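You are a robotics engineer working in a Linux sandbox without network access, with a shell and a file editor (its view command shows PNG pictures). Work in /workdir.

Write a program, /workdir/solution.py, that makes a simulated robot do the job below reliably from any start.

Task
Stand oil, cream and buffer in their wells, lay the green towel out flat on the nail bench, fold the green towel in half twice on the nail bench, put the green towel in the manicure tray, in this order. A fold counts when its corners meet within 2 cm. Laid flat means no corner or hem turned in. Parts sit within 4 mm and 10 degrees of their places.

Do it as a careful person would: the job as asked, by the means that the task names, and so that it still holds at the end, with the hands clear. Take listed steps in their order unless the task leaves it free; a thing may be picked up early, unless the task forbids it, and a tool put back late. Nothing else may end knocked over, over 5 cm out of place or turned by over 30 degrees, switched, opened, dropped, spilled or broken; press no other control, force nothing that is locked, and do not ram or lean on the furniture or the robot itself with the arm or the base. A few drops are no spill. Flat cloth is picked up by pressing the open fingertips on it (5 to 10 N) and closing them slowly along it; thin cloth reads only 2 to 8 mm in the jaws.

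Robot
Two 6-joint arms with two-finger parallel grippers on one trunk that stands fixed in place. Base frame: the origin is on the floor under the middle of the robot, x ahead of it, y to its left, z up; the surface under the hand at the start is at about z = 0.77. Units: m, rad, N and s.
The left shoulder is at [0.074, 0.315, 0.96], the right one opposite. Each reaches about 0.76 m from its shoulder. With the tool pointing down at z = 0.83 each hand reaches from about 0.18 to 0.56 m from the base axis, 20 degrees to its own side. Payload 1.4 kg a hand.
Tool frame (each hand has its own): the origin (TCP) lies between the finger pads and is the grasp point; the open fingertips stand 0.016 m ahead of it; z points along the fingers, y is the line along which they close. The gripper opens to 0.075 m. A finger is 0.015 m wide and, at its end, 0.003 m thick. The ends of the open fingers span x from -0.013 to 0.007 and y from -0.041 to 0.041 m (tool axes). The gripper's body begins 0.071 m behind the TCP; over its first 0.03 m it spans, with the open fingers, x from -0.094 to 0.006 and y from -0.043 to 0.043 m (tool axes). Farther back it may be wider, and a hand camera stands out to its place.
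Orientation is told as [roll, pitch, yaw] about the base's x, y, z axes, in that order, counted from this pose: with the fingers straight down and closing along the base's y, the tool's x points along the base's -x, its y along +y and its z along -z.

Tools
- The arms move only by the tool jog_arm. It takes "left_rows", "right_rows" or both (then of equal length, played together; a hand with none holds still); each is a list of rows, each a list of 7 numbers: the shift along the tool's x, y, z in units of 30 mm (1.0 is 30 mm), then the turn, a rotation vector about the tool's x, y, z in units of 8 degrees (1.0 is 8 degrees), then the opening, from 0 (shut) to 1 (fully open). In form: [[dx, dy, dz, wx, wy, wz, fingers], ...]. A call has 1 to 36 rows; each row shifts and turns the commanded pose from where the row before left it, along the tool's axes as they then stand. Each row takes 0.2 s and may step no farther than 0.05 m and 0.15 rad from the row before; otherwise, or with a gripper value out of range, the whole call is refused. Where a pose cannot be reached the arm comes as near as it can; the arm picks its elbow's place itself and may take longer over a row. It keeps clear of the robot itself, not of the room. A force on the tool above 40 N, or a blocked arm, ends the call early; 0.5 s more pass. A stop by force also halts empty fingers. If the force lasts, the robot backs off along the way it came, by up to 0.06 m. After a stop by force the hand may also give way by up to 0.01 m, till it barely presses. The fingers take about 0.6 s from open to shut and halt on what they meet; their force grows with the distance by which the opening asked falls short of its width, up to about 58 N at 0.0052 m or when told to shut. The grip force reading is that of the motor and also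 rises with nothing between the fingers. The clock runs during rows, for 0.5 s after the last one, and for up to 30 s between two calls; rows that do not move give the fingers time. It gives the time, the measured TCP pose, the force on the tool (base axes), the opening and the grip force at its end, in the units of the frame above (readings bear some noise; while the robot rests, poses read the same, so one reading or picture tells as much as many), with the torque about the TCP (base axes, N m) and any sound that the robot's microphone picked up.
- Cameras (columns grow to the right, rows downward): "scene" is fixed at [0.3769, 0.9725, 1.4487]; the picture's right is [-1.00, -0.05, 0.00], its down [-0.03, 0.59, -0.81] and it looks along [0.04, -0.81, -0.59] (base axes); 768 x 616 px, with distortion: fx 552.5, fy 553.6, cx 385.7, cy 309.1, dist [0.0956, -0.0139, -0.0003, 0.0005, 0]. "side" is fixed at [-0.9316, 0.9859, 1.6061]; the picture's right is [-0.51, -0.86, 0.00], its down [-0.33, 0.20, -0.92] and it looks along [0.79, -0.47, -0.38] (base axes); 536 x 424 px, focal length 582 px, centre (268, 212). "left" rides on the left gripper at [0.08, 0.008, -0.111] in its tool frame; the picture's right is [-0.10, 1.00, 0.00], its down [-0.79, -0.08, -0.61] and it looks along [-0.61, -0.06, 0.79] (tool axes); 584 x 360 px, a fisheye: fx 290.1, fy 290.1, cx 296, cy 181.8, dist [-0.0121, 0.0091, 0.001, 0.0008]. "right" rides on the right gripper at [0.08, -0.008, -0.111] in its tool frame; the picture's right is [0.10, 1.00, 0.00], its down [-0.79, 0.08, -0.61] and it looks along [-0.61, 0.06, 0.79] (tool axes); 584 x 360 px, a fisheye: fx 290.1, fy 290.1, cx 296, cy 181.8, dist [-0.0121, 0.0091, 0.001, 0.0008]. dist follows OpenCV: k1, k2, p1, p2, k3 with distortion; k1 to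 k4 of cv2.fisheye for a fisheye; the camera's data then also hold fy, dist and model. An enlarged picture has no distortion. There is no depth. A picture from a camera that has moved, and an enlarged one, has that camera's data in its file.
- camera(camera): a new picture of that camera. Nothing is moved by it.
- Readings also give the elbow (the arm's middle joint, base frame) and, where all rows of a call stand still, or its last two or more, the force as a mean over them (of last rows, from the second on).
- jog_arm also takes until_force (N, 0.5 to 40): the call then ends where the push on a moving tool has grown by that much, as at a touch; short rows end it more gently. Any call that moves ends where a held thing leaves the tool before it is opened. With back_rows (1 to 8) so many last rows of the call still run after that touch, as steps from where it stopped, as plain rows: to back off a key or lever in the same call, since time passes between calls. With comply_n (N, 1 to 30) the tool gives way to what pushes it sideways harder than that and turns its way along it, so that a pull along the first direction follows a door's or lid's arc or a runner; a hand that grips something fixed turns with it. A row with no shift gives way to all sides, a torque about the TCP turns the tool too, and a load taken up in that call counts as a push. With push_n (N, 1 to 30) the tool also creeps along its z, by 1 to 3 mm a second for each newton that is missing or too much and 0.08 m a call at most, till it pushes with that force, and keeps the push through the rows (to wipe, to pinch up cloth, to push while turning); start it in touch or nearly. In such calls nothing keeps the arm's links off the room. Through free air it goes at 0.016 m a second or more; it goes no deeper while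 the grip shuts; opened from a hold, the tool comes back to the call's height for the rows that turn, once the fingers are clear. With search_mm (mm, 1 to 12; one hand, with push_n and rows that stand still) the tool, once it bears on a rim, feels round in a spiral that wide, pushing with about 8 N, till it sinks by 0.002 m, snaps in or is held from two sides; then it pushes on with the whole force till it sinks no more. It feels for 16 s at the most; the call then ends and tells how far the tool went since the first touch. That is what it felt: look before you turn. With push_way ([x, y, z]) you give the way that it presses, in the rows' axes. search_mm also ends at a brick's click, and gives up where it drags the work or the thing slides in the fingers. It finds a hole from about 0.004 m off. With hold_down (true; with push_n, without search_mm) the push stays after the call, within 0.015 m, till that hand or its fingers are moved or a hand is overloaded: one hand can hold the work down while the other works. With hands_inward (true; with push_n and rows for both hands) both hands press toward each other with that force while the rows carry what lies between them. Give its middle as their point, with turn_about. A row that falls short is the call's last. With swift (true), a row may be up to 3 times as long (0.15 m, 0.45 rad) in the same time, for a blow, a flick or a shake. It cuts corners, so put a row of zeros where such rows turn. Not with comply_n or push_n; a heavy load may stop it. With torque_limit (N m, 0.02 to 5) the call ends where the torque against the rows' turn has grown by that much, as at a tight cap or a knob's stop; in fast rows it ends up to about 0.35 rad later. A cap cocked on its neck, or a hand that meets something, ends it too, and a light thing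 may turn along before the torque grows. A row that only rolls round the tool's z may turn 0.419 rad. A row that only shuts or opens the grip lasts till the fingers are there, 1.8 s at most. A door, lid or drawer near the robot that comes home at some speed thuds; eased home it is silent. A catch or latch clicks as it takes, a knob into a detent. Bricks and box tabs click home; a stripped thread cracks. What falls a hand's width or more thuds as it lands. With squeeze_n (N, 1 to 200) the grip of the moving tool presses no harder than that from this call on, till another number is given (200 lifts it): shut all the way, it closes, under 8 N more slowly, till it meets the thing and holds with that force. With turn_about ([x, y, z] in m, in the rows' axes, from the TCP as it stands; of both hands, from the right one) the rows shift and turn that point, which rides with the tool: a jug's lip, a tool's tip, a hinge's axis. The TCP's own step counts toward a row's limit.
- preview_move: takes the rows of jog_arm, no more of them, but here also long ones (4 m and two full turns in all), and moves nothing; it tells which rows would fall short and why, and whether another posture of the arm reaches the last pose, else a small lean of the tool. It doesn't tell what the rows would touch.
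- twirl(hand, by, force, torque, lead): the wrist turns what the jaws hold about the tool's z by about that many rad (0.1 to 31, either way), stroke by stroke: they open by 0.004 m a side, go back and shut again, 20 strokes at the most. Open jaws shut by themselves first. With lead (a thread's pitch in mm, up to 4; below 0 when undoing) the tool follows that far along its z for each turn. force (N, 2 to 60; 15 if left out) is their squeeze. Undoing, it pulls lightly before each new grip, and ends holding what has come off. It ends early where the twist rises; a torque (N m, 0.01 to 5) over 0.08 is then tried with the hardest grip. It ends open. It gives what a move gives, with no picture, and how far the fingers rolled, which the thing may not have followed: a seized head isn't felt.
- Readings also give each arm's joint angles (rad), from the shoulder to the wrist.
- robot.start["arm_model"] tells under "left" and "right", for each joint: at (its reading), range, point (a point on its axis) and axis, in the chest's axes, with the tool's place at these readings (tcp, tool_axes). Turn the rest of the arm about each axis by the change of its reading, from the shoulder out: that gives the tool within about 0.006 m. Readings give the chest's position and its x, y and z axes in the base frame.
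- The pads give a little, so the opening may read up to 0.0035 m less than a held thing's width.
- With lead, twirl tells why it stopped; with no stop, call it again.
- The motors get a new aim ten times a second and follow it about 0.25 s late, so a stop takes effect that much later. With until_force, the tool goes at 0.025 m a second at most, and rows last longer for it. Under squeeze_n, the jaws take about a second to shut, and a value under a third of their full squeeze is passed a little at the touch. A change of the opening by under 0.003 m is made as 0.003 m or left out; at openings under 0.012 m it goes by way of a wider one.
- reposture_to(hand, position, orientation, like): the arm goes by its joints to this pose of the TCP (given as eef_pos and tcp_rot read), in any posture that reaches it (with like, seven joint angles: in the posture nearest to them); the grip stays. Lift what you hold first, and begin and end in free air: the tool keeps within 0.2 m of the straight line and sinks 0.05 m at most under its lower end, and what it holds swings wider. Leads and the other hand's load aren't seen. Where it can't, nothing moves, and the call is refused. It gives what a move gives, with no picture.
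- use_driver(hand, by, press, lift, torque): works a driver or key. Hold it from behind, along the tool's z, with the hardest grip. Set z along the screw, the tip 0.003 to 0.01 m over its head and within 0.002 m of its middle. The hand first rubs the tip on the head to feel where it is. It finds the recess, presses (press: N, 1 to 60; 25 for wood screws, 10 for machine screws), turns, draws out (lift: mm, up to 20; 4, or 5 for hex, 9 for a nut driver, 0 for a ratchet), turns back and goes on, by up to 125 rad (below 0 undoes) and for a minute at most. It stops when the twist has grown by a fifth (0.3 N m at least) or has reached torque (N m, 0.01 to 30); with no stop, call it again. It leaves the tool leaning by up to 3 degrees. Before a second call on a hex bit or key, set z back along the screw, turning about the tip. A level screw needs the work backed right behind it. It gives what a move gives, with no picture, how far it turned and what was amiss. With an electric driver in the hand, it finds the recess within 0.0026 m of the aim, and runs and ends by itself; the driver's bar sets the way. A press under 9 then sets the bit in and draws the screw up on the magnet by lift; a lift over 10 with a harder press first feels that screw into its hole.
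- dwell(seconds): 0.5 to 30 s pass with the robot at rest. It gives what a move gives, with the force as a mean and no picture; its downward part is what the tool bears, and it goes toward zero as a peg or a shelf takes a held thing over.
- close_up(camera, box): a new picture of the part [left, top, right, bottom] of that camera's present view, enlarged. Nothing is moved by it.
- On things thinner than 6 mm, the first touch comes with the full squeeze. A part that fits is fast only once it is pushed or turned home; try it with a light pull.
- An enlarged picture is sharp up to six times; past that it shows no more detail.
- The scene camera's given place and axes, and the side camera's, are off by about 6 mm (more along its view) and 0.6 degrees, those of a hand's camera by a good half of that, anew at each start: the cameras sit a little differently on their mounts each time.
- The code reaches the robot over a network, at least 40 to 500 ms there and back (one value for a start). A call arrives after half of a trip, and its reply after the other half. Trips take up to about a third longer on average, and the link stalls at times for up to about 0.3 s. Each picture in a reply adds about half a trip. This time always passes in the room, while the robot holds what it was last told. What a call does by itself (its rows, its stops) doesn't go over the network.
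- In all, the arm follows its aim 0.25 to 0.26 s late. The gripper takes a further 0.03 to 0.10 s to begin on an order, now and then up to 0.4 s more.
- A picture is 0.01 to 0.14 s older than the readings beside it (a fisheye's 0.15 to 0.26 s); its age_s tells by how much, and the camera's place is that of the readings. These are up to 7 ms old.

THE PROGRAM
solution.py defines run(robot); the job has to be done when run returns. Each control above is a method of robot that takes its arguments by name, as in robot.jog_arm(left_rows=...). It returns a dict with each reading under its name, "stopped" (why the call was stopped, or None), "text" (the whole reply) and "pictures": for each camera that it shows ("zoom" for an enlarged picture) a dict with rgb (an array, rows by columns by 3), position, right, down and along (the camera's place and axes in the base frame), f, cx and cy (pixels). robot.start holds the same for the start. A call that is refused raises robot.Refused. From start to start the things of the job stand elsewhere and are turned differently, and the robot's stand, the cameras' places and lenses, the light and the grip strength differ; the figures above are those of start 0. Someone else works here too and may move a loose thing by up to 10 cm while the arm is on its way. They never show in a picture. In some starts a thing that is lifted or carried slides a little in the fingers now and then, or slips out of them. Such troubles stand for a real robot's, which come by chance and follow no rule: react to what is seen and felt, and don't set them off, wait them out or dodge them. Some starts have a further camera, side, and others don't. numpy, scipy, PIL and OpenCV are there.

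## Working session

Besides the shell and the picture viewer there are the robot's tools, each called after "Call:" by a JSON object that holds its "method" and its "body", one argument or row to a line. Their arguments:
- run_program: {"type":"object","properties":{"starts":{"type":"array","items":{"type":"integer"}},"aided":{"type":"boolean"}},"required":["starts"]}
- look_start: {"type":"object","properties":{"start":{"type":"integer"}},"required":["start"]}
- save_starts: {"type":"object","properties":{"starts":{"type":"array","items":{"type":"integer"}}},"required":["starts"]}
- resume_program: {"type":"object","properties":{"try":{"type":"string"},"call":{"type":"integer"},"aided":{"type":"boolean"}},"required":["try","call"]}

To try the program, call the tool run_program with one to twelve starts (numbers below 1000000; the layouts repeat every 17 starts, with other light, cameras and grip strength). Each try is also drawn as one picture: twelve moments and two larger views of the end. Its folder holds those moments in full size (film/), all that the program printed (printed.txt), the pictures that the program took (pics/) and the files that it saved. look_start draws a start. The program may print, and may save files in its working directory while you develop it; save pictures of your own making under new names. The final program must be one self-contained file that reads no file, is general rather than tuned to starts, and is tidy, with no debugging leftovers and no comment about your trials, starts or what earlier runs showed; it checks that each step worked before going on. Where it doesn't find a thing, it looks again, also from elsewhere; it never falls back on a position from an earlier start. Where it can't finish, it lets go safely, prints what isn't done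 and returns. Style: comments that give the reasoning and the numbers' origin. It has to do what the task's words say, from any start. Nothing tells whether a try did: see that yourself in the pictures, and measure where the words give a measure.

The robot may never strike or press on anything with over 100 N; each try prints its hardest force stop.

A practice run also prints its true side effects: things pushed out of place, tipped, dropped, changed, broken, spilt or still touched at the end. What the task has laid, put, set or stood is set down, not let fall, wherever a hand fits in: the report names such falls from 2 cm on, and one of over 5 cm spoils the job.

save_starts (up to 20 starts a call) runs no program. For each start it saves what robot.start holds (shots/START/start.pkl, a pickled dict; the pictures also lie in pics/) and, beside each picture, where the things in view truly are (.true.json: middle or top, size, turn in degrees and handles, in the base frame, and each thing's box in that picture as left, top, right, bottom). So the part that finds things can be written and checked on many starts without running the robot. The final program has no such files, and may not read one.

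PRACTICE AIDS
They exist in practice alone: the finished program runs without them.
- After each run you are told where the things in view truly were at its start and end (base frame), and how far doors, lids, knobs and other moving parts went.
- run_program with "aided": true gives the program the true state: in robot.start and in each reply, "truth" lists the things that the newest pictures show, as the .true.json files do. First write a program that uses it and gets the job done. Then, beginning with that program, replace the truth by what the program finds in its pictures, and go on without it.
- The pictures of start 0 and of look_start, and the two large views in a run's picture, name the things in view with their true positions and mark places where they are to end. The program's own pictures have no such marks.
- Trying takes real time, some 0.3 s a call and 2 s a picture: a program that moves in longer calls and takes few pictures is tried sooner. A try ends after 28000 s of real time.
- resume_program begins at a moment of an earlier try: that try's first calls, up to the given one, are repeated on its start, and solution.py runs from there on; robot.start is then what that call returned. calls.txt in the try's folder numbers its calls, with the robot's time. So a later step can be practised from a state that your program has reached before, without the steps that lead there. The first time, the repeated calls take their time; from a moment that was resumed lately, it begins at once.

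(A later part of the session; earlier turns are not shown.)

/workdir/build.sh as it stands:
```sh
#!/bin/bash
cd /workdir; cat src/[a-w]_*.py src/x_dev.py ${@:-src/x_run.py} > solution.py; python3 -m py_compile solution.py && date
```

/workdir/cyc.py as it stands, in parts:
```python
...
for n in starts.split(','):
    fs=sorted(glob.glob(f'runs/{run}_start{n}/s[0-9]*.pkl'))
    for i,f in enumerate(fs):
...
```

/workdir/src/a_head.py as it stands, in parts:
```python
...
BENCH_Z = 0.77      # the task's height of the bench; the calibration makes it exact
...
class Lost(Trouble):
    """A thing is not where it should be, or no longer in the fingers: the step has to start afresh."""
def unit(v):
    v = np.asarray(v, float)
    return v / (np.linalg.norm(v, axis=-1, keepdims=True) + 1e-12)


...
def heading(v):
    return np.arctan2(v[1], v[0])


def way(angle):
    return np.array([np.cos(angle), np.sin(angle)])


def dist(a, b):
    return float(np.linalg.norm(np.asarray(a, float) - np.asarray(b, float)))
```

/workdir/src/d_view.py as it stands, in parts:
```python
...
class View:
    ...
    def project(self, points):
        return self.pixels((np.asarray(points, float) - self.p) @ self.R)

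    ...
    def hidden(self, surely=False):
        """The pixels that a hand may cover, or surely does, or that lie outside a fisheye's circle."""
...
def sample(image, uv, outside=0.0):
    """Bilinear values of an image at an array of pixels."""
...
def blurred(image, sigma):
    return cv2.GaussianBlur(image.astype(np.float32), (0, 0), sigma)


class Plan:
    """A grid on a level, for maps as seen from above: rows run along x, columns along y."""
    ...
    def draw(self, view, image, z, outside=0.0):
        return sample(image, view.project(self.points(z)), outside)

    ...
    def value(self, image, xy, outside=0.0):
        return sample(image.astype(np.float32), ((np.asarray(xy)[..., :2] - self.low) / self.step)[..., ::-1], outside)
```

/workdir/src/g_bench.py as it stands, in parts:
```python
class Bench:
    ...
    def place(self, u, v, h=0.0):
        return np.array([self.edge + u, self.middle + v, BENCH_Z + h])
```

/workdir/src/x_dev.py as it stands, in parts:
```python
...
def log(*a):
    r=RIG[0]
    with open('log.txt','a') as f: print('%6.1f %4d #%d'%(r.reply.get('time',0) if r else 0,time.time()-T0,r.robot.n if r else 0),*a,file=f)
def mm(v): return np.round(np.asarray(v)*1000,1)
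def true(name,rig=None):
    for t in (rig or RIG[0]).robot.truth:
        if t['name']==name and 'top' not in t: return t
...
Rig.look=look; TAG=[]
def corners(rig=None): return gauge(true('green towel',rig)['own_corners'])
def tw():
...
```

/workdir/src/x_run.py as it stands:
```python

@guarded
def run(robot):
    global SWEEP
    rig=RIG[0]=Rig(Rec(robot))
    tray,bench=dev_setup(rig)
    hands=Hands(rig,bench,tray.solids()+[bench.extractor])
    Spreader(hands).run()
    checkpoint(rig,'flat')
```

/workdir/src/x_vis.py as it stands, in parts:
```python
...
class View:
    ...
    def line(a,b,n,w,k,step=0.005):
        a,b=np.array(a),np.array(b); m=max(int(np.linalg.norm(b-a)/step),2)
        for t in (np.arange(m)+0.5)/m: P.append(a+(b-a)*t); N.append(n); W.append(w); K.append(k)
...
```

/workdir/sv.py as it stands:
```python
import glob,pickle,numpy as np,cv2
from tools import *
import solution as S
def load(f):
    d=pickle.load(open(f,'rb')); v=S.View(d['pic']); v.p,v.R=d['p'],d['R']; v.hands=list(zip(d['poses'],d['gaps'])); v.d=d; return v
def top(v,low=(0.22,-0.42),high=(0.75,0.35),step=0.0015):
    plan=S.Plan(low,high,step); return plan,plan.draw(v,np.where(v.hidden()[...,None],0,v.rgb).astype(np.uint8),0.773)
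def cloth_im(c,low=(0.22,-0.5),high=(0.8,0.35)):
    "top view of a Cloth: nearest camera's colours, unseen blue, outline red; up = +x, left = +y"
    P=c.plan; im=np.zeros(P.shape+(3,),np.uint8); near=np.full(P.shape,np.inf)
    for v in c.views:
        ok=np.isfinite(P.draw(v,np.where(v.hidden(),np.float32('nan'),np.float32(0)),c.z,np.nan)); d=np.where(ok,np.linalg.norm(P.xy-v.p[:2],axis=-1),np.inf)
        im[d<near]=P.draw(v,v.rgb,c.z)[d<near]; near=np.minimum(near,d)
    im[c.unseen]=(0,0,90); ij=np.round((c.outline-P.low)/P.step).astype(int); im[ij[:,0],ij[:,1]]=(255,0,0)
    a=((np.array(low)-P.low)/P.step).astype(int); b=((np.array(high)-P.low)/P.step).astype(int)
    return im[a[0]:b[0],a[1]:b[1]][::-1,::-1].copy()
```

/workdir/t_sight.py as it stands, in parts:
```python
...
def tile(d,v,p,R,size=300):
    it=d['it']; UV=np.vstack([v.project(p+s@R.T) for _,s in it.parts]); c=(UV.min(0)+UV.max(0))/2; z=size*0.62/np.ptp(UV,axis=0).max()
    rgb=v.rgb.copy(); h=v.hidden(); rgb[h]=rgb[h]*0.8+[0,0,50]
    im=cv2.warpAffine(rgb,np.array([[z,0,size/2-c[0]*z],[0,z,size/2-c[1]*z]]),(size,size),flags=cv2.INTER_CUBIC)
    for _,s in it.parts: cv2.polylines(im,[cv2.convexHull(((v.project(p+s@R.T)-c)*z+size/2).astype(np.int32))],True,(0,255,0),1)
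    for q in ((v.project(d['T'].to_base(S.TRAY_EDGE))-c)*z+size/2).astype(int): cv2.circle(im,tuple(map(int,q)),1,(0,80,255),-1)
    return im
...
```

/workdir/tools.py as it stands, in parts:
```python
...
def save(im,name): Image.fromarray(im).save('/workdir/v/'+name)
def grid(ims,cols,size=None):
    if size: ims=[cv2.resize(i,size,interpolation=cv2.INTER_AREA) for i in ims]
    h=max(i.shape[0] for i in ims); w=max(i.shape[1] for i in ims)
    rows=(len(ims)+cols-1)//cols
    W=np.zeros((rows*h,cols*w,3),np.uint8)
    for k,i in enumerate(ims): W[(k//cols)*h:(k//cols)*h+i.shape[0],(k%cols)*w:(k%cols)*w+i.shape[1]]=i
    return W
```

View /workdir/v/a.png

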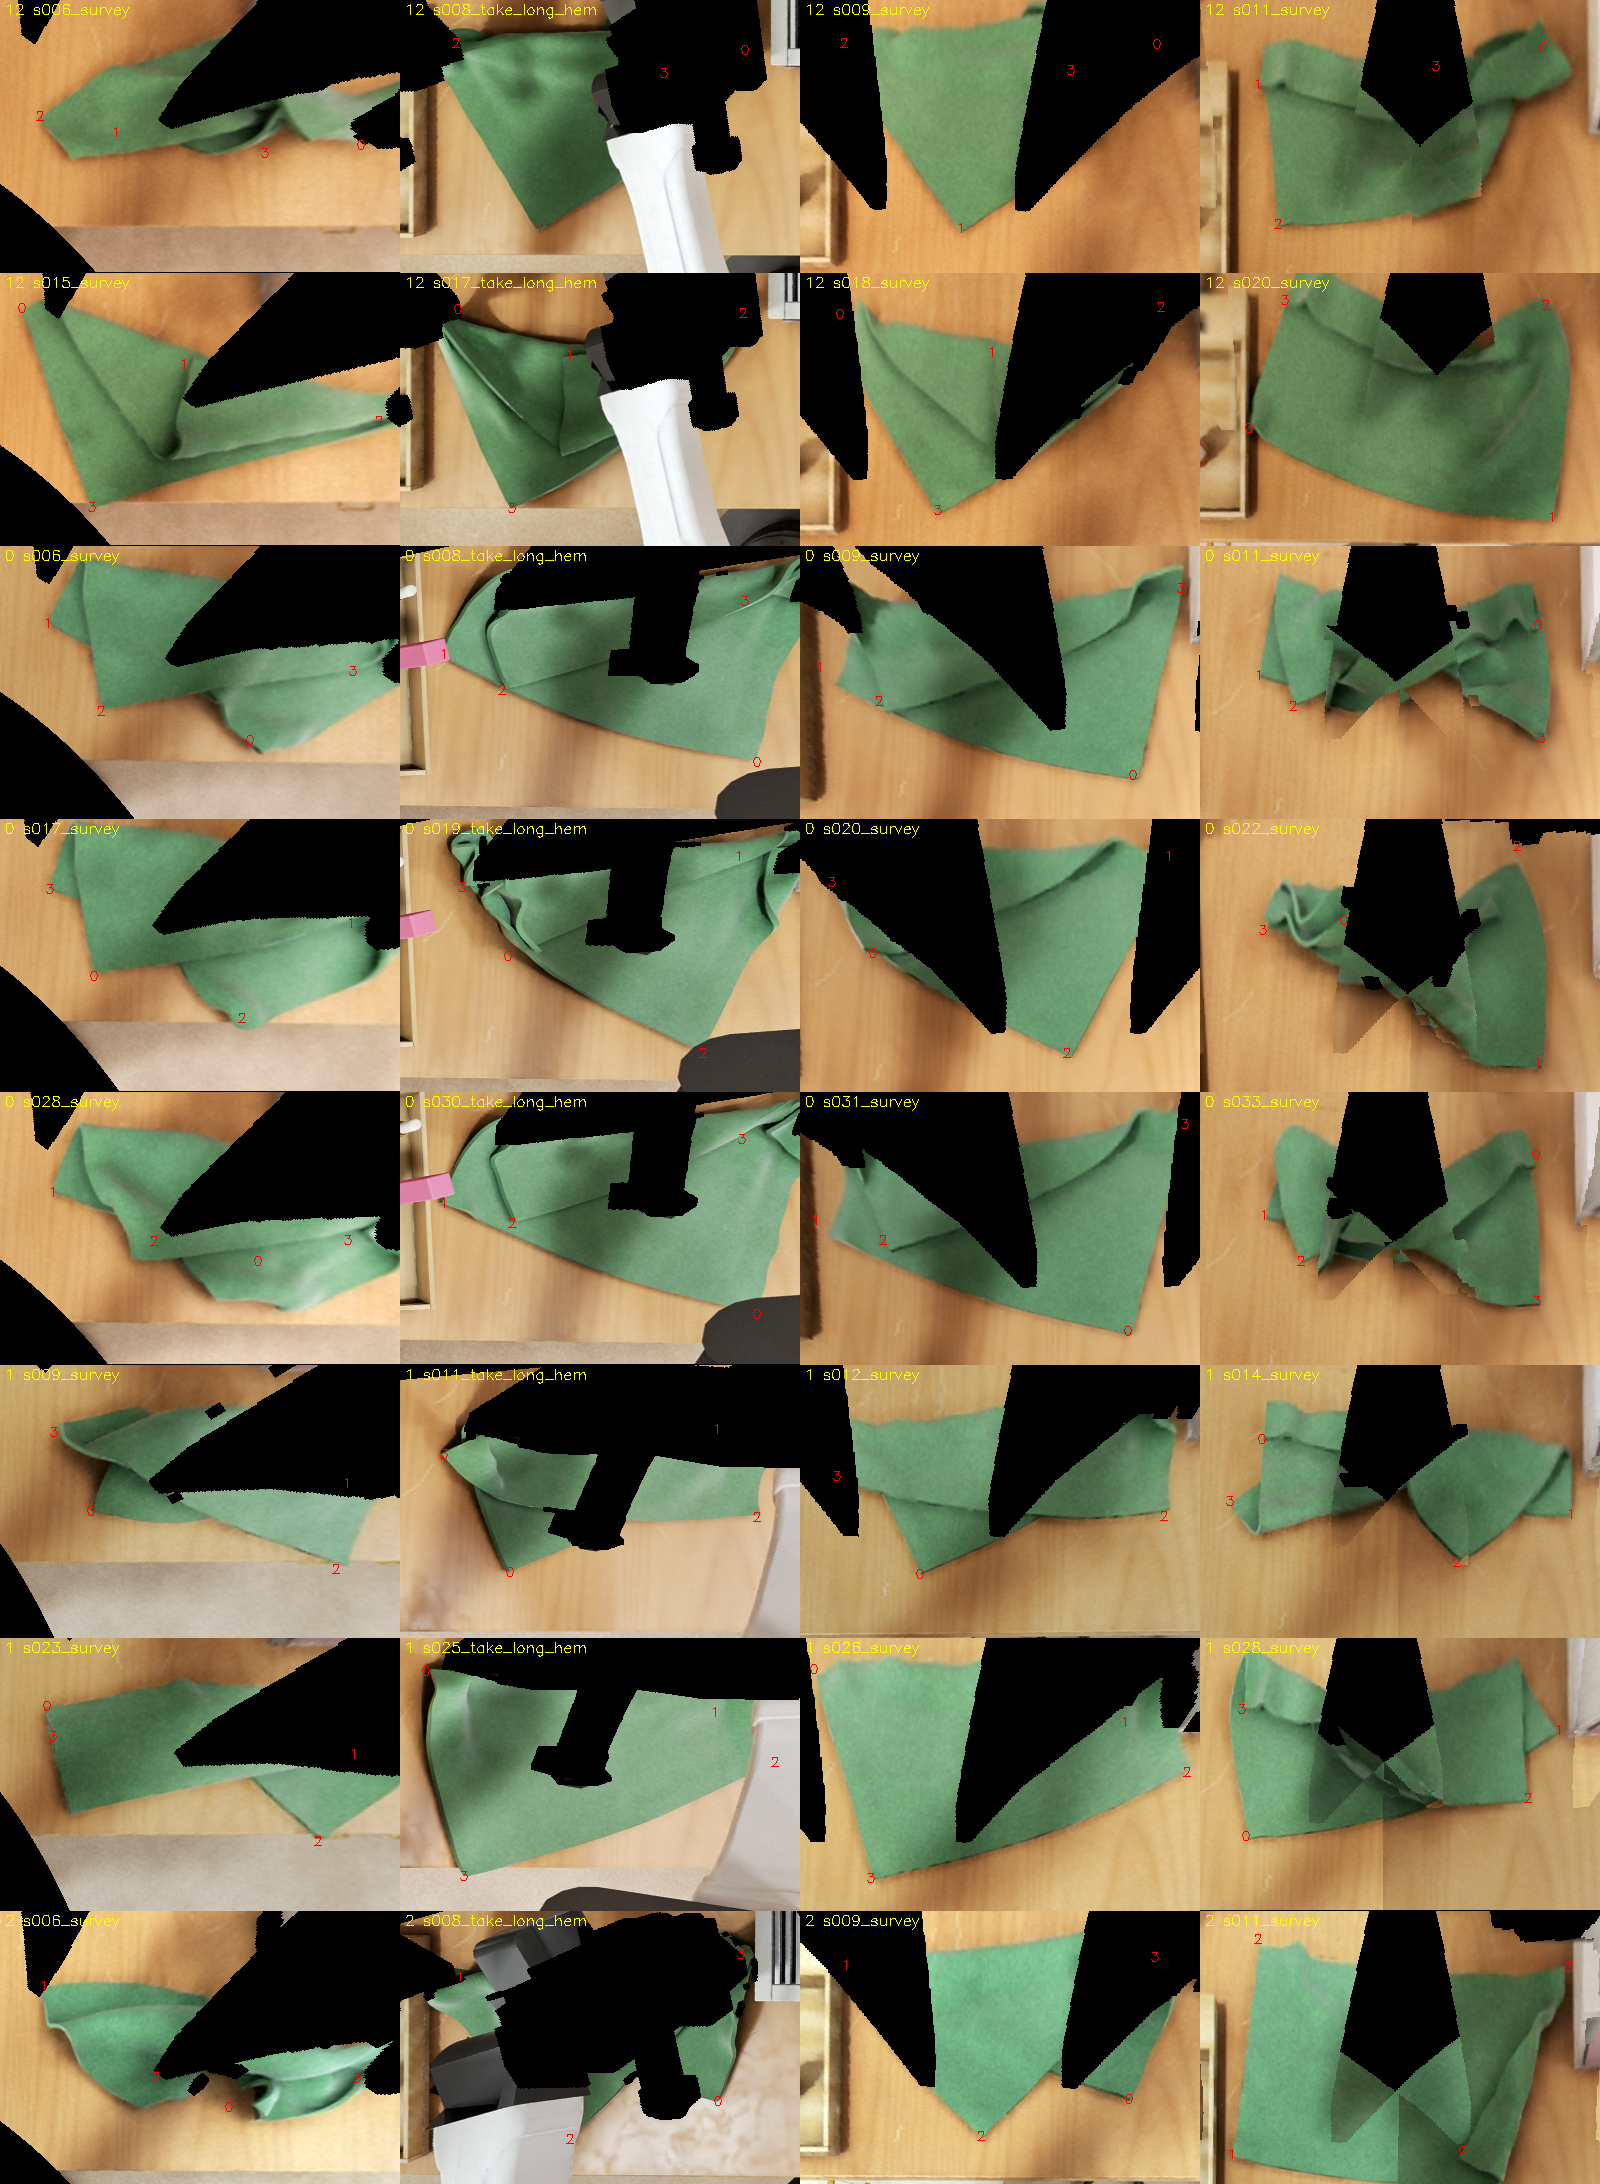

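```bash
cd /workdir && cp -r src v/src_0045 && cat > src/h_cloth.py <<'EOF'


# -------------------------------------------------------------------------------------- seeing the towel

LONG, SHORT = 0.40, 0.27    # the towel's sides, measured in pictures of it lying flat
CLOTH_Z = BENCH_Z + 0.003   # the top of one layer


def greenness(view):
    """Above zero on the towel. Its green exceeds its red by 6 to 25 %; on wood, white and grey it does not."""
    r, g, b = np.moveaxis(blurred(view.rgb, 0.8), -1, 0)
    return np.minimum((g - r) / (g + r + 20), (g - b) / (g + b + 20) + 0.02) - 0.02


def left_of(v):
    return np.stack([-np.asarray(v)[..., 1], np.asarray(v)[..., 0]], -1)


def turn_between(a, b):
    """The angle by which the direction b lies to the left of a."""
    return np.arctan2(np.sum(left_of(a) * b, -1), np.sum(np.asarray(a) * b, -1))


class Cloth:
    """The towel's outline from above, as far as some pictures show it."""

    plan = Plan((0.12, -0.72), (0.9, 0.66), 0.0015)
    PITCH = 0.002   # the spacing of the points on the rim

    def __init__(self, views, z=CLOTH_Z):
        # Each spot is taken from the nearest camera that sees it.
        nearest, green = np.full(self.plan.shape, np.inf), np.full(self.plan.shape, np.nan)
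        for view in views:
            image = self.plan.draw(view, np.where(view.hidden(), np.float32("nan"), greenness(view)), z, np.nan)
            away = np.where(np.isnan(image), np.inf, np.linalg.norm(self.plan.xy - view.p[:2], axis=-1))
            green, nearest = np.where(away < nearest, image, green), np.minimum(away, nearest)
        self.views, self.z = views, z
        self.unseen = ndimage.binary_dilation(np.isnan(green), iterations=2)
        green = ndimage.binary_opening(green > 0, iterations=1)
        # A finger may cut the towel in two in the picture, so pieces count as one across narrow hidden strips.
        near = ndimage.distance_transform_edt(~green) < 0.03 / self.plan.step
        labels, count = ndimage.label(green | (near & self.unseen))
        sizes = np.bincount(labels[green], minlength=count + 1)
        self.mask = ndimage.binary_fill_holes(green & (labels == np.argmax(sizes)))
        self.area = self.mask.sum() * self.plan.step ** 2
        self.inside = ndimage.distance_transform_edt(self.mask) * self.plan.step
        bare = ndimage.binary_dilation(~self.mask & ~self.unseen, iterations=2)
        self.outline = self.plan.xy[self.mask & bare & (self.inside < 1.1 * self.plan.step)]

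    def extreme(self, direction, near=None, within=1.0):
        """The outline's farthest point in a direction, of those within some distance of a place."""
        points = self.outline
        if near is not None:
            points = points[np.linalg.norm(points - near, axis=1) < within]
        if len(points) < 20:
            raise Lost("the towel is not where it was expected")
        reach = points @ unit(direction)
        return points[reach > reach.max() - 0.001].mean(0)

    def border(self, xy, direction, band):
        """Where the towel ends on a line from a place on it, from the outline within a band on either side of it."""
        along, aside = ((self.outline - xy) @ np.c_[direction, left_of(direction)]).T
        ends = along[(abs(aside) < band) & (along > 0.012)]
        if len(ends) < 5:
            raise Lost("the towel is not where it was expected")
        return xy + direction * np.median(ends)

    def centre(self, xy, direction, band):
        """The middle between the towel's two borders on a line."""
        return (self.border(xy, direction, band) + self.border(xy, -direction, band)) / 2

    def rectangle(self):
        """The corners of the least rectangle round the towel: near left, near right, far right, far left."""
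        if len(self.outline) < 20:
            raise Lost("the towel is not in sight")
        box = cv2.boxPoints(cv2.minAreaRect((self.outline * 1000).astype(np.float32))) / 1000
        box = box[np.argsort([heading(c - box.mean(0)) for c in box])]
        return np.roll(box, -np.argmax(box @ [-1, 1]), axis=0)

    def rims(self):
        """The stretches of the outline that are in plain sight, as evenly spaced points with the towel on their left."""
        unsure = ndimage.binary_dilation(self.unseen, iterations=1)
        for contour in cv2.findContours(self.mask.astype(np.uint8), cv2.RETR_EXTERNAL, cv2.CHAIN_APPROX_NONE)[0]:
            cells = contour[:, 0, ::-1]
            seen = ~unsure[tuple(cells.T)]
            # A rim that is seen all round is gone round twice, so that no corner falls on its ends.
            order = np.tile(np.arange(len(cells)), 2) if seen.all() else np.roll(np.arange(len(cells)), -np.argmin(seen))
            labels, count = ndimage.label(seen[order])
            for label in range(1, count + 1):
                points = ndimage.gaussian_filter1d(self.plan.place(cells[order[labels == label]]), 1.0, axis=0)
                marks = np.r_[0, np.cumsum(np.linalg.norm(np.diff(points, axis=0), axis=1))]
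                steps = np.arange(0, marks[-1], self.PITCH)
                yield np.c_[np.interp(steps, marks, points[:, 0]), np.interp(steps, marks, points[:, 1])]

    @staticmethod
    def bends(rim, reach):
        """How far a rim turns left at each point, between its stretches from 6 mm to so many points either side."""
        k = np.arange(reach, len(rim) - reach)
        turns = np.zeros(len(rim))
        turns[k] = turn_between(rim[k - 3] - rim[k - reach], rim[k + reach] - rim[k + 3])
        return turns

    def free_corners(self):
        """The corners that lie free, with straight hems at about a right angle. Each is given as its two rims."""
        found = []
        for rim in self.rims():
            sharp, wide = self.bends(rim, 7), self.bends(rim, 22)
            for k in np.flatnonzero((sharp == ndimage.maximum_filter1d(sharp, 21)) & (abs(wide - np.pi / 2) < 0.4)):
                legs = rim[k::-1], rim[k:]
                bulge = max(abs((leg[3:23] - leg[3]) @ left_of(unit(leg[22] - leg[3]))).max() for leg in legs)
                if sharp[k] > 0.8 and bulge < 0.004:
                    found.append(legs)
        return found

    def line_strength(self, start, direction):
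        """How plainly a hem's shadow runs on across the towel from a place, within 15 degrees of a direction."""
        best = 0.0
        for view in self.views:
            shade = np.where(view.hidden(), np.float32("nan"), np.log(blurred(view.rgb, 0.7).sum(-1) + 30))
            for turn in np.radians(np.arange(-15, 16, 3)):
                along = way(heading(direction) + turn)
                xy = start + np.arange(0.012, 0.055, 0.002)[:, None, None] * along \
                    + np.arange(-0.008, 0.0081, 0.001)[:, None] * left_of(along)
                strip = sample(shade, view.project(np.dstack([xy, np.full(xy.shape[:2], self.z + 0.004)])), np.nan)
                strip = strip[np.isfinite(strip).all(1) & (self.plan.value(self.mask, xy) > 0.5).all(1)]
                if len(strip) > 6:
                    best = max(best, abs(np.median(strip[:, 3:] - strip[:, :-3], axis=0)).max())
        return best

    def uncovered(self, leg, sign, length):
        """Whether the hem that a rim starts along lies on top for so far; sign is 1 if the towel is on its left.

        Where two flaps cross, the outline has a notch, and the upper one's hem is seen to run on.
        """
        leg = leg[:int(length / self.PITCH)]
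        turns = sign * self.bends(leg, 10)
        events = np.flatnonzero((abs(turns) > 0.45) & (abs(turns) == ndimage.maximum_filter1d(abs(turns), 15)))
        if not len(events):
            return True
        k = events[0]
        if turns[k] > 0:
            return k * self.PITCH > 0.6 * length
        own, other = (self.line_strength(leg[k], leg[k + 2 * s] - leg[k + 10 * s]) for s in (-1, 1))
        log('  notch', mm(leg[k]), 'own %.3f other %.3f' % (own, other))
        return own > other

    def hem_toward(self, grip):
        """A free corner whose long hem runs to a hand that holds its other end, with the way it points; or None."""
        for legs in self.free_corners():
            corner, ways = legs[0][0], [unit(leg[22] - leg[3]) for leg in legs]
            length = dist(corner, grip)
            for leg, sign, along in zip(legs, (-1, 1), ways):
                # A short hem is 0.27 m at the most, and the diagonal lies 0.6 rad or more off both hems.
                if 0.28 < length < LONG and abs(turn_between(along, grip - corner)) < 0.35:
                    log('  hem?', mm(corner), mm(length), 'turn %.2f' % turn_between(along, grip - corner))
                    if self.uncovered(leg, sign, length - 0.1):
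                        return corner, -unit(sum(ways))
        return None
EOF
cat > t_feat.py <<'EOF'
import sys,re
from sv import *
OUT=[]
S.log=lambda *a: OUT.append(' '.join(map(str,a)))
run,starts,kind=sys.argv[1:4]; ims=[]
for n in starts.split(','):
    fs=sorted(glob.glob(f'runs/{run}_start{n}/s[0-9]*.pkl'))
    for f in fs:
        if 'survey' not in f: continue
        v=load(f); d=v.d; held=[i for i in (0,1) if 0.0012<d['gaps'][i]<0.02]
        if len(held)!=1: continue
        p,R=d['poses'][held[0]]; grip=(p+R@S.TIP)[:2]
        C=np.array(d['towel']['own_corners'])@d['gauge'][0].T+d['gauge'][1]
        k=np.argmin(np.linalg.norm(C[:,:2]-grip,axis=1)); tent=grip[1]>-0.3
        if tent!=(kind=='tent'): continue
        c=S.Cloth([v]); OUT.clear(); h=c.hem_toward(grip)
        c0=(C.min(0)+C.max(0))/2; low,high=np.array([c0[0]-0.17,c0[1]-0.27]),np.array([c0[0]+0.17,c0[1]+0.27])
        im=np.ascontiguousarray(cloth_im(c,low,high)); px=lambda xy: tuple(int(t) for t in ((high-xy[:2])/0.0015)[::-1])
        for j,q in enumerate(C): cv2.putText(im,str(j),px(q),0,0.45,(255,255,255),1)
        for legs in c.free_corners(): cv2.circle(im,px(legs[0][0]),6,(255,255,0),1)
        if h: cv2.circle(im,px(h[0]),10,(0,255,255),2)
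        cv2.circle(im,px(grip),4,(255,0,255),-1)
        cv2.putText(im,'%s %s hold %d want %d'%(n,f.split('/')[-1][:4],k,k^1),(4,14),0,0.5,(255,255,0),1); ims.append(im)
        print(n,f.split('/')[-1][:4],'hold',k,'off',S.mm(S.dist(C[k,:2],grip)),'pick',h and int(np.argmin(np.linalg.norm(C[:,:2]-h[0],axis=1))),OUT)
save(grid(ims,5),'a.png')
EOF
./build.sh && python3 t_feat.py 018 0,1,2,3,8,10,12,15 tent
```

```text
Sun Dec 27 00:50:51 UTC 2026
0 s009 hold 1 off 78.9 pick None []
0 s020 hold 3 off 17.8 pick 2 ['  hem? [360.7 -75.2] 369.3 turn -0.22']
0 s031 hold 1 off 97.4 pick None []
1 s012 hold 1 off 16.1 pick 0 ['  hem? [377.   -9.2] 326.1 turn 0.20']
1 s026 hold 1 off 62.9 pick None []
2 s009 hold 3 off 14.3 pick 2 ['  hem? [361.5  74.9] 317.2 turn -0.02', '  notch [436.5  -4.6] own 0.241 other 0.016']
3 s023 hold 2 off 13.1 pick 3 ['  hem? [426.1 -30. ] 345.2 turn 0.15']
3 s034 hold 1 off 15.9 pick 0 ['  hem? [ 430.9 -260.3] 366.3 turn -0.18', '  notch [ 478.3 -129.3] own 0.223 other 0.000']
8 s018 hold 3 off 65.4 pick None ['  hem? [394.2  71.8] 360.7 turn 0.16', '  notch [447.9 -84.3] own 0.030 other 0.257']
8 s032 hold 3 off 13.7 pick 2 ['  hem? [378.3  80.8] 380.6 turn 0.29']
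10 s009 hold 3 off 45.7 pick None []
12 s009 hold 0 off 12.4 pick 1 ['  hem? [423.2 100.4] 345.4 turn 0.17']
12 s018 hold 2 off 19.5 pick 3 ['  hem? [404.6 132.2] 392.3 turn 0.23']
15 s009 hold 1 off 41.6 pick None ['  hem? [ 296.6 -232.5] 365.5 turn -0.21', '  notch [378.  -48.3] own 0.027 other 0.370']
15 s020 hold 3 off 52.3 pick 2 ['  hem? [ 313.6 -241.3] 375.6 turn -0.20']
15 s028 hold 1 off 11.2 pick 0 ['  hem? [259.6 -33.2] 362.0 turn 0.31']
```

View /workdir/v/a.png

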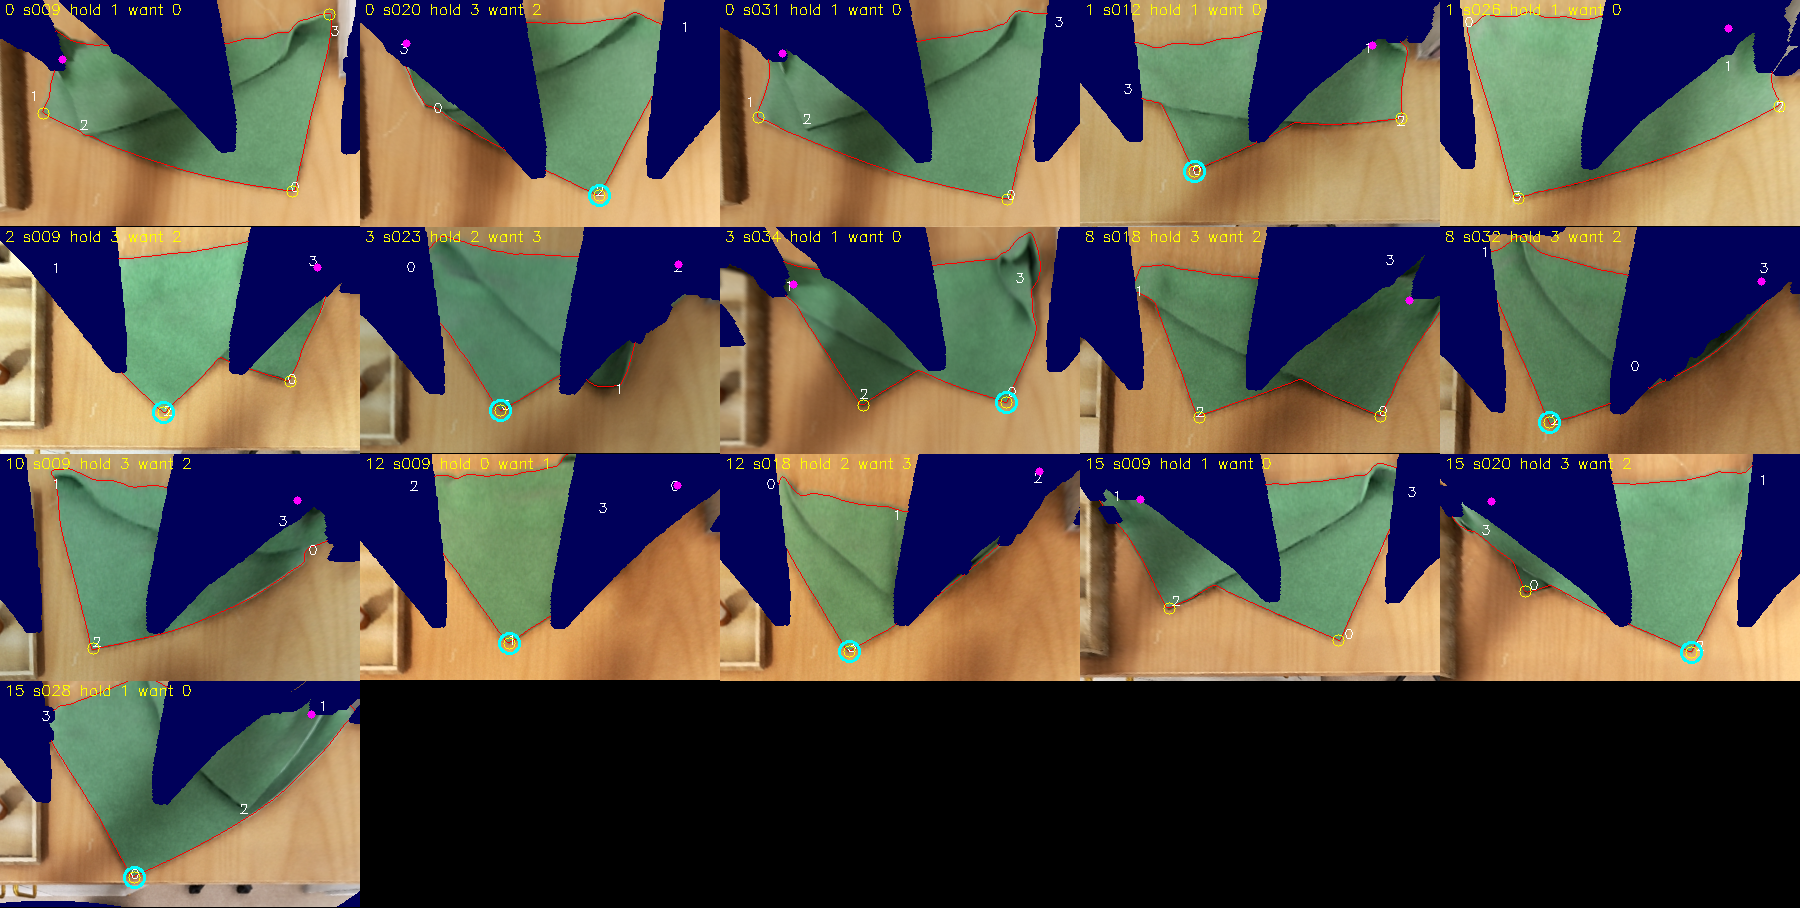

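```bash
cd /workdir && python3 t_feat.py 018 0,1,2,3,8,10,12,15 drag
```

```text
0 s006 hold 3 off 36.9 pick 2 ['  hem? [363.1  31. ] 349.6 turn -0.04', '  notch [379.3 -94.8] own 0.080 other 0.031']
0 s017 hold 1 off 30.5 pick 3 ['  hem? [546.9  42.6] 395.4 turn -0.22']
0 s028 hold 3 off 44.1 pick 2 ['  hem? [377.  -19.5] 308.2 turn 0.04', '  notch [376.5 -70.9] own 0.236 other 0.023']
1 s006 hold 0 off 52.6 pick 2 ['  hem? [ 484.  -135.1] 334.5 turn -0.07', '  notch [ 483.  -225.6] own 0.639 other 0.027']
1 s009 hold 1 off 18.9 pick None []
1 s020 hold 0 off 41.5 pick 2 ['  hem? [ 368.  -109.1] 357.8 turn 0.18']
1 s023 hold 1 off 26.4 pick 3 ['  hem? [327.  -87.1] 386.3 turn -0.07', '  notch [ 370.5 -311.1] own 0.141 other 0.000']
2 s006 hold 3 off 14.5 pick None []
3 s006 hold 3 off 63.3 pick None []
3 s009 hold 1 off 32.5 pick None []
3 s012 hold 3 off 52.9 pick None []
3 s020 hold 2 off 16.8 pick None []
3 s031 hold 3 off 22.2 pick None []
8 s015 hold 3 off 61.8 pick None []
8 s026 hold 1 off 19.1 pick None []
8 s029 hold 3 off 21.0 pick None []
10 s006 hold 3 off 67.2 pick None []
10 s017 hold 1 off 30.0 pick None ['  hem? [ 432.2 -158.9] 288.5 turn -0.25', '  notch [ 458.9 -226.5] own 0.019 other 0.481']
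10 s023 hold 3 off 27.3 pick 2 ['  hem? [ 471.3 -128.5] 310.7 turn -0.09']
10 s029 hold 1 off 55.8 pick 3 ['  hem? [541.9 -49.6] 368.1 turn 0.30', '  notch [ 514.9 -127.6] own 0.339 other 0.029']
10 s032 hold 3 off 18.6 pick None []
12 s006 hold 0 off 14.9 pick None []
12 s015 hold 2 off 12.7 pick 3 ['  hem? [348.8  20.7] 383.3 turn -0.02']
15 s006 hold 3 off 15.7 pick 2 ['  hem? [ 298.1 -131.4] 352.5 turn -0.03']
15 s017 hold 1 off 11.5 pick None []
15 s025 hold 1 off 10.7 pick 0 ['  hem? [ 231.4 -140. ] 362.3 turn 0.14']
```

View /workdir/v/a.png

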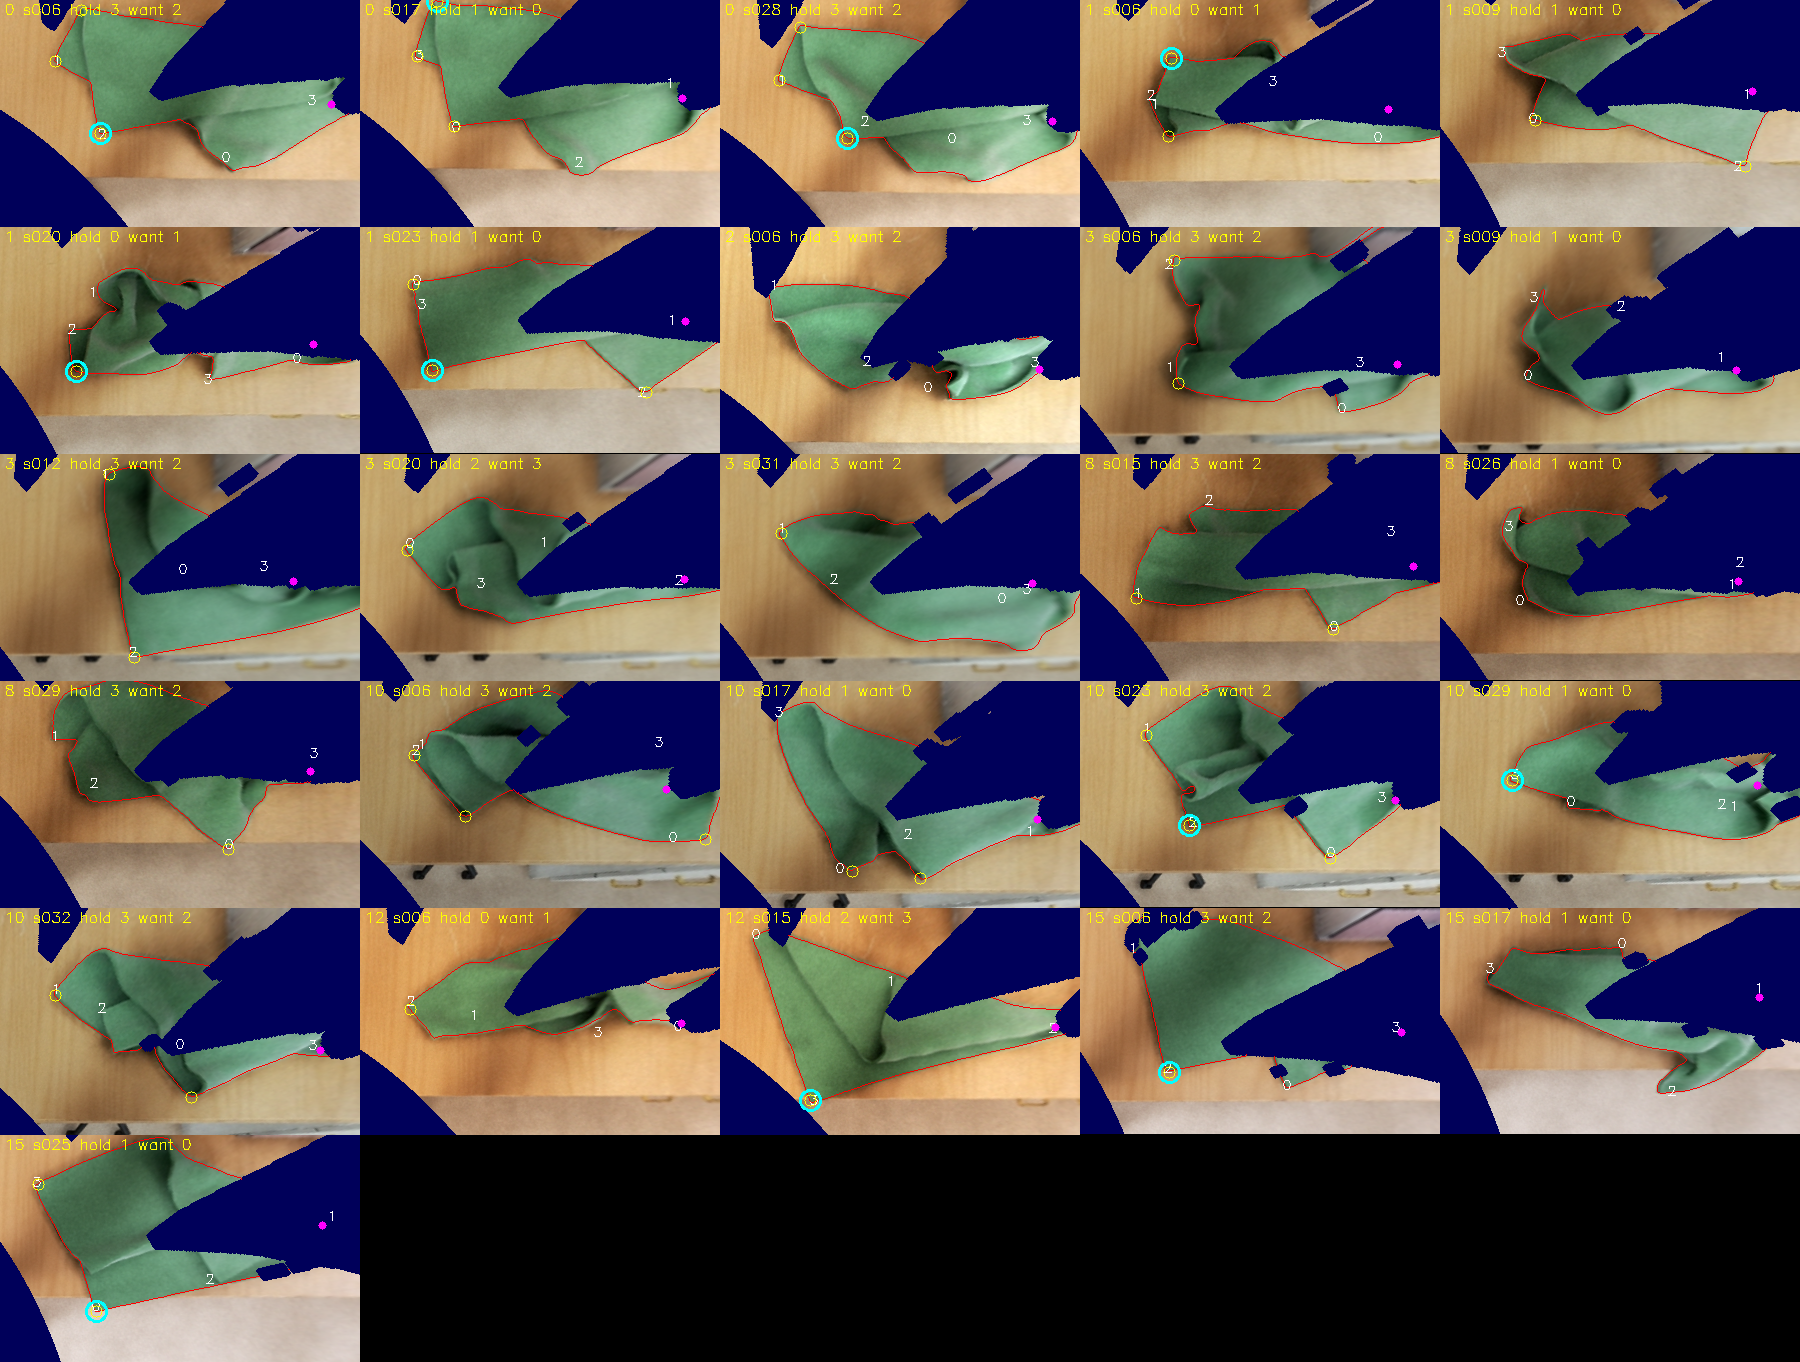

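```bash
cd /workdir && cut -c1-330 runs/035_start12/log.txt; cat src/e_tray.py | sed -n 1,75p
```

```text
 299.6    6 #130 cached
 299.6    6 #130 bench edge -4.4 middle -37.0 mirror -3.9 gauge -0.1
 306.6   39 #135  centre left [-3.3 -0. ] true 1.7 272.4
 306.6   48 #136  centre right [-8.1 -0.1] true 7.4 264.1
 314.8   77 #141  press left [-0.5  0.5 -0.4] [-1.9  1.6  8.1] lean 0 yaw -72 open 48
 314.8   77 #141  press right [ 1.7  1.1 -2.7] [0.4 0.3 6.2] lean 0 yaw -252 open 48
 318.1  104 #142  shut left [ 2.   1.9 -1. ] 4.2 
 318.1  104 #142  shut right [ 3.2  1.1 -3.2] 5.0 
 319.7  119 #143  took [('left', np.float64(4.2)), ('right', np.float64(4.8))] [[380, 243, 3], [386, -168, 3], [612, -172, 3], [613, 242, 3]] open 0.88 top 0.807
 324.1  142 #144  hangs [np.float64(4.2), np.float64(4.2)] [array([577.9,  13. , 933.1]), array([ 580.4, -324.4,  932.9])] [34, 10] [[576, 53, 44], [568, -357, 48], [571, -362, 53], [586, 37, 53]] open 0.13 top 0.952
 327.8  168 #145  down [array([398.7,  17.5, 782. ]), array([ 400.3, -320.6,  781.6])] [[506, 61, 3], [512, -355, 3], [518, -357, 7], [520, 53, 3]] open 0.48 top 0.801
 335.3  197 #150 packet [ 460.8 -152.3] [423.8 152.2] turn -2 [[507, 61, 3], [514, -355, 3], [519, -357, 7], [521, 53, 3]] open 0.52 top 0.791
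 335.3  197 #150 pairs 03:[-14, 8, 0] 12:[-5, 2, -4] max 418
 344.9  221 #153  start [   4.5 -411.4 -413.4   -3.4] [-9.2  2.3  7.3  4.9] lean 17
 352.3  244 #158  press right [-5.  -4.4 -1.2] [ 7.2  5.8 12.7] lean 17 yaw -1 open 69
 355.2  272 #160  shut right [ -0.1 -24.5   0.1] 8.7 
 357.0  285 #161  took [('right', np.float64(8.4))] [[510, 13, 25], [517, -344, 3], [522, -347, 7], [521, 23, 38]] open 0.47 top 0.827
 360.3  309 #162  mid 8.4 [[503, -184, 78], [517, -344, 3], [522, -347, 7], [515, -175, 91]] open 0.31 top 0.880
 360.3  316 #163  goal [10.6 -0.5] [167.5   7.6   4.7 176.6] [-22.3  -6.   -0.9 -10.4]
 364.6  350 #165  down 7.8 [ 0.9 -0.4 17.9] [[514, -310, 26], [516, -349, 3], [520, -352, 8], [527, -320, 43]] open 0.26 top 0.822 
 366.7  368 #167  open [[512, -334, 54], [515, -349, 3], [519, -352, 7], [525, -343, 57]] open 0.26 top 0.827 
 369.0  377 #168  free ([[5, -4, 4], [15, -18, 18], [3, -7, 21]], 'base', array([ 515.3, -348.8,  773. ]), 'max 30') [[518, -356, 24], [515, -349, 3], [520, -353, 7], [530, -367, 21]] open 0.28 top 0.804
 372.3  386 #170 packet [ 456.5 -265.5] [211.8 149.7] turn -2 [[518, -356, 24], [515, -349, 3], [520, -353, 7], [530, -367, 21]] open 0.28 top 0.804
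 372.3  386 #170 pairs 03:[-12, 11, 3] 12:[-5, 4, -4] 01:[3, -7, 21] 32:[10, -14, 14] max 30
 378.4  405 #172 corners ([[5, -4, 4], [15, -18, 18], [3, -7, 21]], 'base', array([ 515.3, -348.8,  773. ]), 'max 30')
 385.3  424 #174 end

# ----------------------------------------------------------------------------------------------- tray

class Tray:
    """The manicure tray: its place, and the edges of its top face, measured in enlarged pictures.

    Its own x runs along the row of wells, its y from the open part to the wells; z = 0 is the top face.
    """

    TOP, FLOOR = BENCH_Z + 0.022, BENCH_Z + 0.006
    DEPTH = TOP - FLOOR
    HALF = np.array([0.136, 0.138])
    OPEN_MIDDLE, OPEN_HALF = np.array([0.0, -0.030]), np.array([0.130, 0.102])
    WELLS = {"oil": (-0.085, 0.105), "cream": (0.0, 0.105), "buffer": (0.085, 0.105)}
    WELL_HALF = {"oil": 0.0157, "cream": 0.0237, "buffer": 0.0132}

    def __init__(self, xy, yaw):
        self.p, self.yaw = at(xy, self.TOP), yaw
        self.R = rot_z(yaw)

    def to_base(self, own):
        own = np.asarray(own, float)
        return self.p + (at(own, 0) if own.shape == (2,) else own) @ self.R.T

    def to_own(self, xy):
        return (np.asarray(xy)[..., :2] - self.p[:2]) @ self.R[:2, :2]

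    def box(self, margin, height=0.0):
        return self.to_base([[sx * (self.HALF[0] + margin), sy * (self.HALF[1] + margin), z]
                             for sx in (-1, 1) for sy in (-1, 1) for z in (0, height)])

    def well(self, name):
        return at(self.to_base(self.WELLS[name]), self.FLOOR)

    def level(self, xy):
        """The height at which a thing would stand at these places: NaN on the rims, where nothing can."""
        own = self.to_own(xy)
        block = (abs(own[:, 0]) < self.HALF[0]) & (abs(own[:, 1] - 0.105) < 0.025)
        return np.select([np.all(abs(own - self.OPEN_MIDDLE) < self.OPEN_HALF - 0.008, 1), block,
                          np.any(abs(own) > self.HALF + 0.008, 1)], [self.FLOOR, self.TOP, BENCH_Z], np.nan)

    def solids(self):
        """The three rims and the block with the wells."""
        (x, y), back = self.HALF, self.OPEN_MIDDLE[1] + self.OPEN_HALF[1]
        parts = [((x - 0.003, 0), (0.003, y)), ((0.003 - x, 0), (0.003, y)), ((0, 0.003 - y), (x, 0.003)),
                 ((0, (back + y) / 2), (x, (y - back) / 2))]
        return [Solid(self.to_base(middle), self.TOP, half, self.yaw) for middle, half in parts]

    @classmethod
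    def edges(cls):
        """Points on the top face's edges, and at each the direction into the face."""
        points, inward = [], []

        def rectangle(middle, half, sign, step):
            for axis, end in itertools.product((0, 1), (-1, 1)):
                normal = np.eye(2)[axis] * end
                for s in np.arange(-half[1 - axis] + step, half[1 - axis] - step / 2, step):
                    points.append(np.asarray(middle) + normal * half[axis] + np.eye(2)[1 - axis] * s)
                    inward.append(sign * normal)

        rectangle((0, 0), cls.HALF, -1, 0.005)
        rectangle(cls.OPEN_MIDDLE, cls.OPEN_HALF, 1, 0.005)
        rectangle(cls.WELLS["buffer"], [cls.WELL_HALF["buffer"]] * 2, 1, 0.002)
        for name in ("oil", "cream"):
            for angle in np.arange(0, 2 * np.pi, 0.002 / cls.WELL_HALF[name]):
                points.append(cls.WELLS[name] + cls.WELL_HALF[name] * way(angle))
                inward.append(way(angle))
        return tuple(np.c_[np.array(a), np.zeros(len(a))] for a in (points, inward))


TRAY_EDGE, TRAY_INWARD = Tray.edges()


def paleness(view, sigma):
    """High on the tray's top face, which is brighter than its walls and less red than the bench; NaN off wood."""
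```

```bash
cd /workdir && ls runs | tail -20 | tr '\n' ' '; grep -A14 ' fold ' runs/026_start12/log.txt | cut -c1-260; ls runs/026_start12/*.pkl runs/035_start12/*.pkl | xargs -n1 basename | tr '\n' ' '; python3 - <<'EOF'
import json,numpy as np
for i in range(17):
    T=json.load(open(f'/workdir/shots/{i}/pics/000_scene.true.json'))['things']
    t=[x for x in T if x['name']=='manicure tray'][0]; b=[x for x in T if x['name']=='nail bench'][0]
    print(i,np.round(t['centre'][:2],3),t['yaw'],'edge',round(b['top'][0]-0.215,3))
EOF
```

```text
018_start2 018_start3 018_start8 019_start12 020_start12 021_start12 022_start12 023_start12 024_start12 025_start12 026_start12 027_start12 028_start12 029_start12 030_start12 031_start12 032_start12 033_start12 034_start12 035_start12  456.7  663 #209  fold [-0.2 -2.6] lean 17
 463.0  690 #213  press left [-1.   0.5  7.8] [ 2.5 -1.5  9.5] lean 23 yaw -3 open 55
 466.1  727 #215  shut left [  8.2 -32.    9.9] 7.8 
 467.8  740 #216  took [('left', np.float64(7.6))] [[507, -290, 25], [490, -320, 3], [497, -319, 7], [500, -322, 20]] open 0.24 top 0.835
 471.5  775 #218  enters 7.6 [[538, -4, 25], [522, -35, 3], [529, -34, 7], [533, -36, 21]] open 0.23 top 0.850 
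 473.8  796 #220  down [486.  209.9 794.9] [[538, 55, 25], [522, 23, 3], [530, 24, 7], [533, 22, 21]] open 0.25 top 0.824 
 479.9  829 #224 packet [484.6 143.4] [219.6 145.8] turn -10 [[538, 57, 25], [522, 26, 3], [530, 27, 7], [533, 25, 21]] open 0.27 top 0.804
 479.9  829 #224 pairs 03:[5, 32, 4] 12:[-8, -1, -4] 01:[16, 31, 22] 32:[3, -2, 14] max 41
 479.9  829 #224 corners ([[8, 1, 4], [16, 31, 22], [11, -1, 18]], 'base', array([522. ,  26.2, 773. ]), 'max 41')
 479.9  829 #224 end
s001_survey.pkl s002_survey.pkl s003_first_fold.pkl s004_first_fold.pkl s005_survey.pkl s006_survey.pkl s007_second_fold.pkl s008_corner.pkl s009_corner.pkl s010_corner.pkl s011_corner.pkl s012_corner.pkl s013_corner.pkl s014_corner.pkl s015_corner.pkl s016_survey.pkl s017_into_tray.pkl s018_shut.pkl s019_enter.pkl s020_down.pkl s021_survey.pkl s001_survey.pkl s002_survey.pkl s003_first_fold.pkl s004_first_fold.pkl s005_survey.pkl s006_survey.pkl s007_second_fold.pkl s008_shut.pkl s009_second_fold.pkl s010_down.pkl s011_open.pkl s012_survey.pkl s013_corner.pkl s014_side.pkl 0 [0.47  0.443] 4.0 edge 0.307
1 [0.469 0.364] 91.0 edge 0.307
2 [0.467 0.395] -90.0 edge 0.307
3 [0.519 0.248] -91.0 edge 0.357
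4 [0.468 0.244] -87.0 edge 0.307
5 [0.467 0.345] -90.0 edge 0.307
6 [0.467 0.283] -89.0 edge 0.307
7 [0.462 0.329] -92.0 edge 0.307
8 [0.462 0.344] 88.0 edge 0.307
9 [0.517 0.245] -90.0 edge 0.357
10 [0.561 0.281] -89.0 edge 0.407
11 [0.522 0.326] -90.0 edge 0.357
12 [0.517 0.395] -90.0 edge 0.357
13 [0.517 0.395] -90.0 edge 0.357
14 [0.464 0.388] 96.0 edge 0.307
15 [0.417 0.245] -90.0 edge 0.257
16 [0.52  0.241] -91.0 edge 0.357
```

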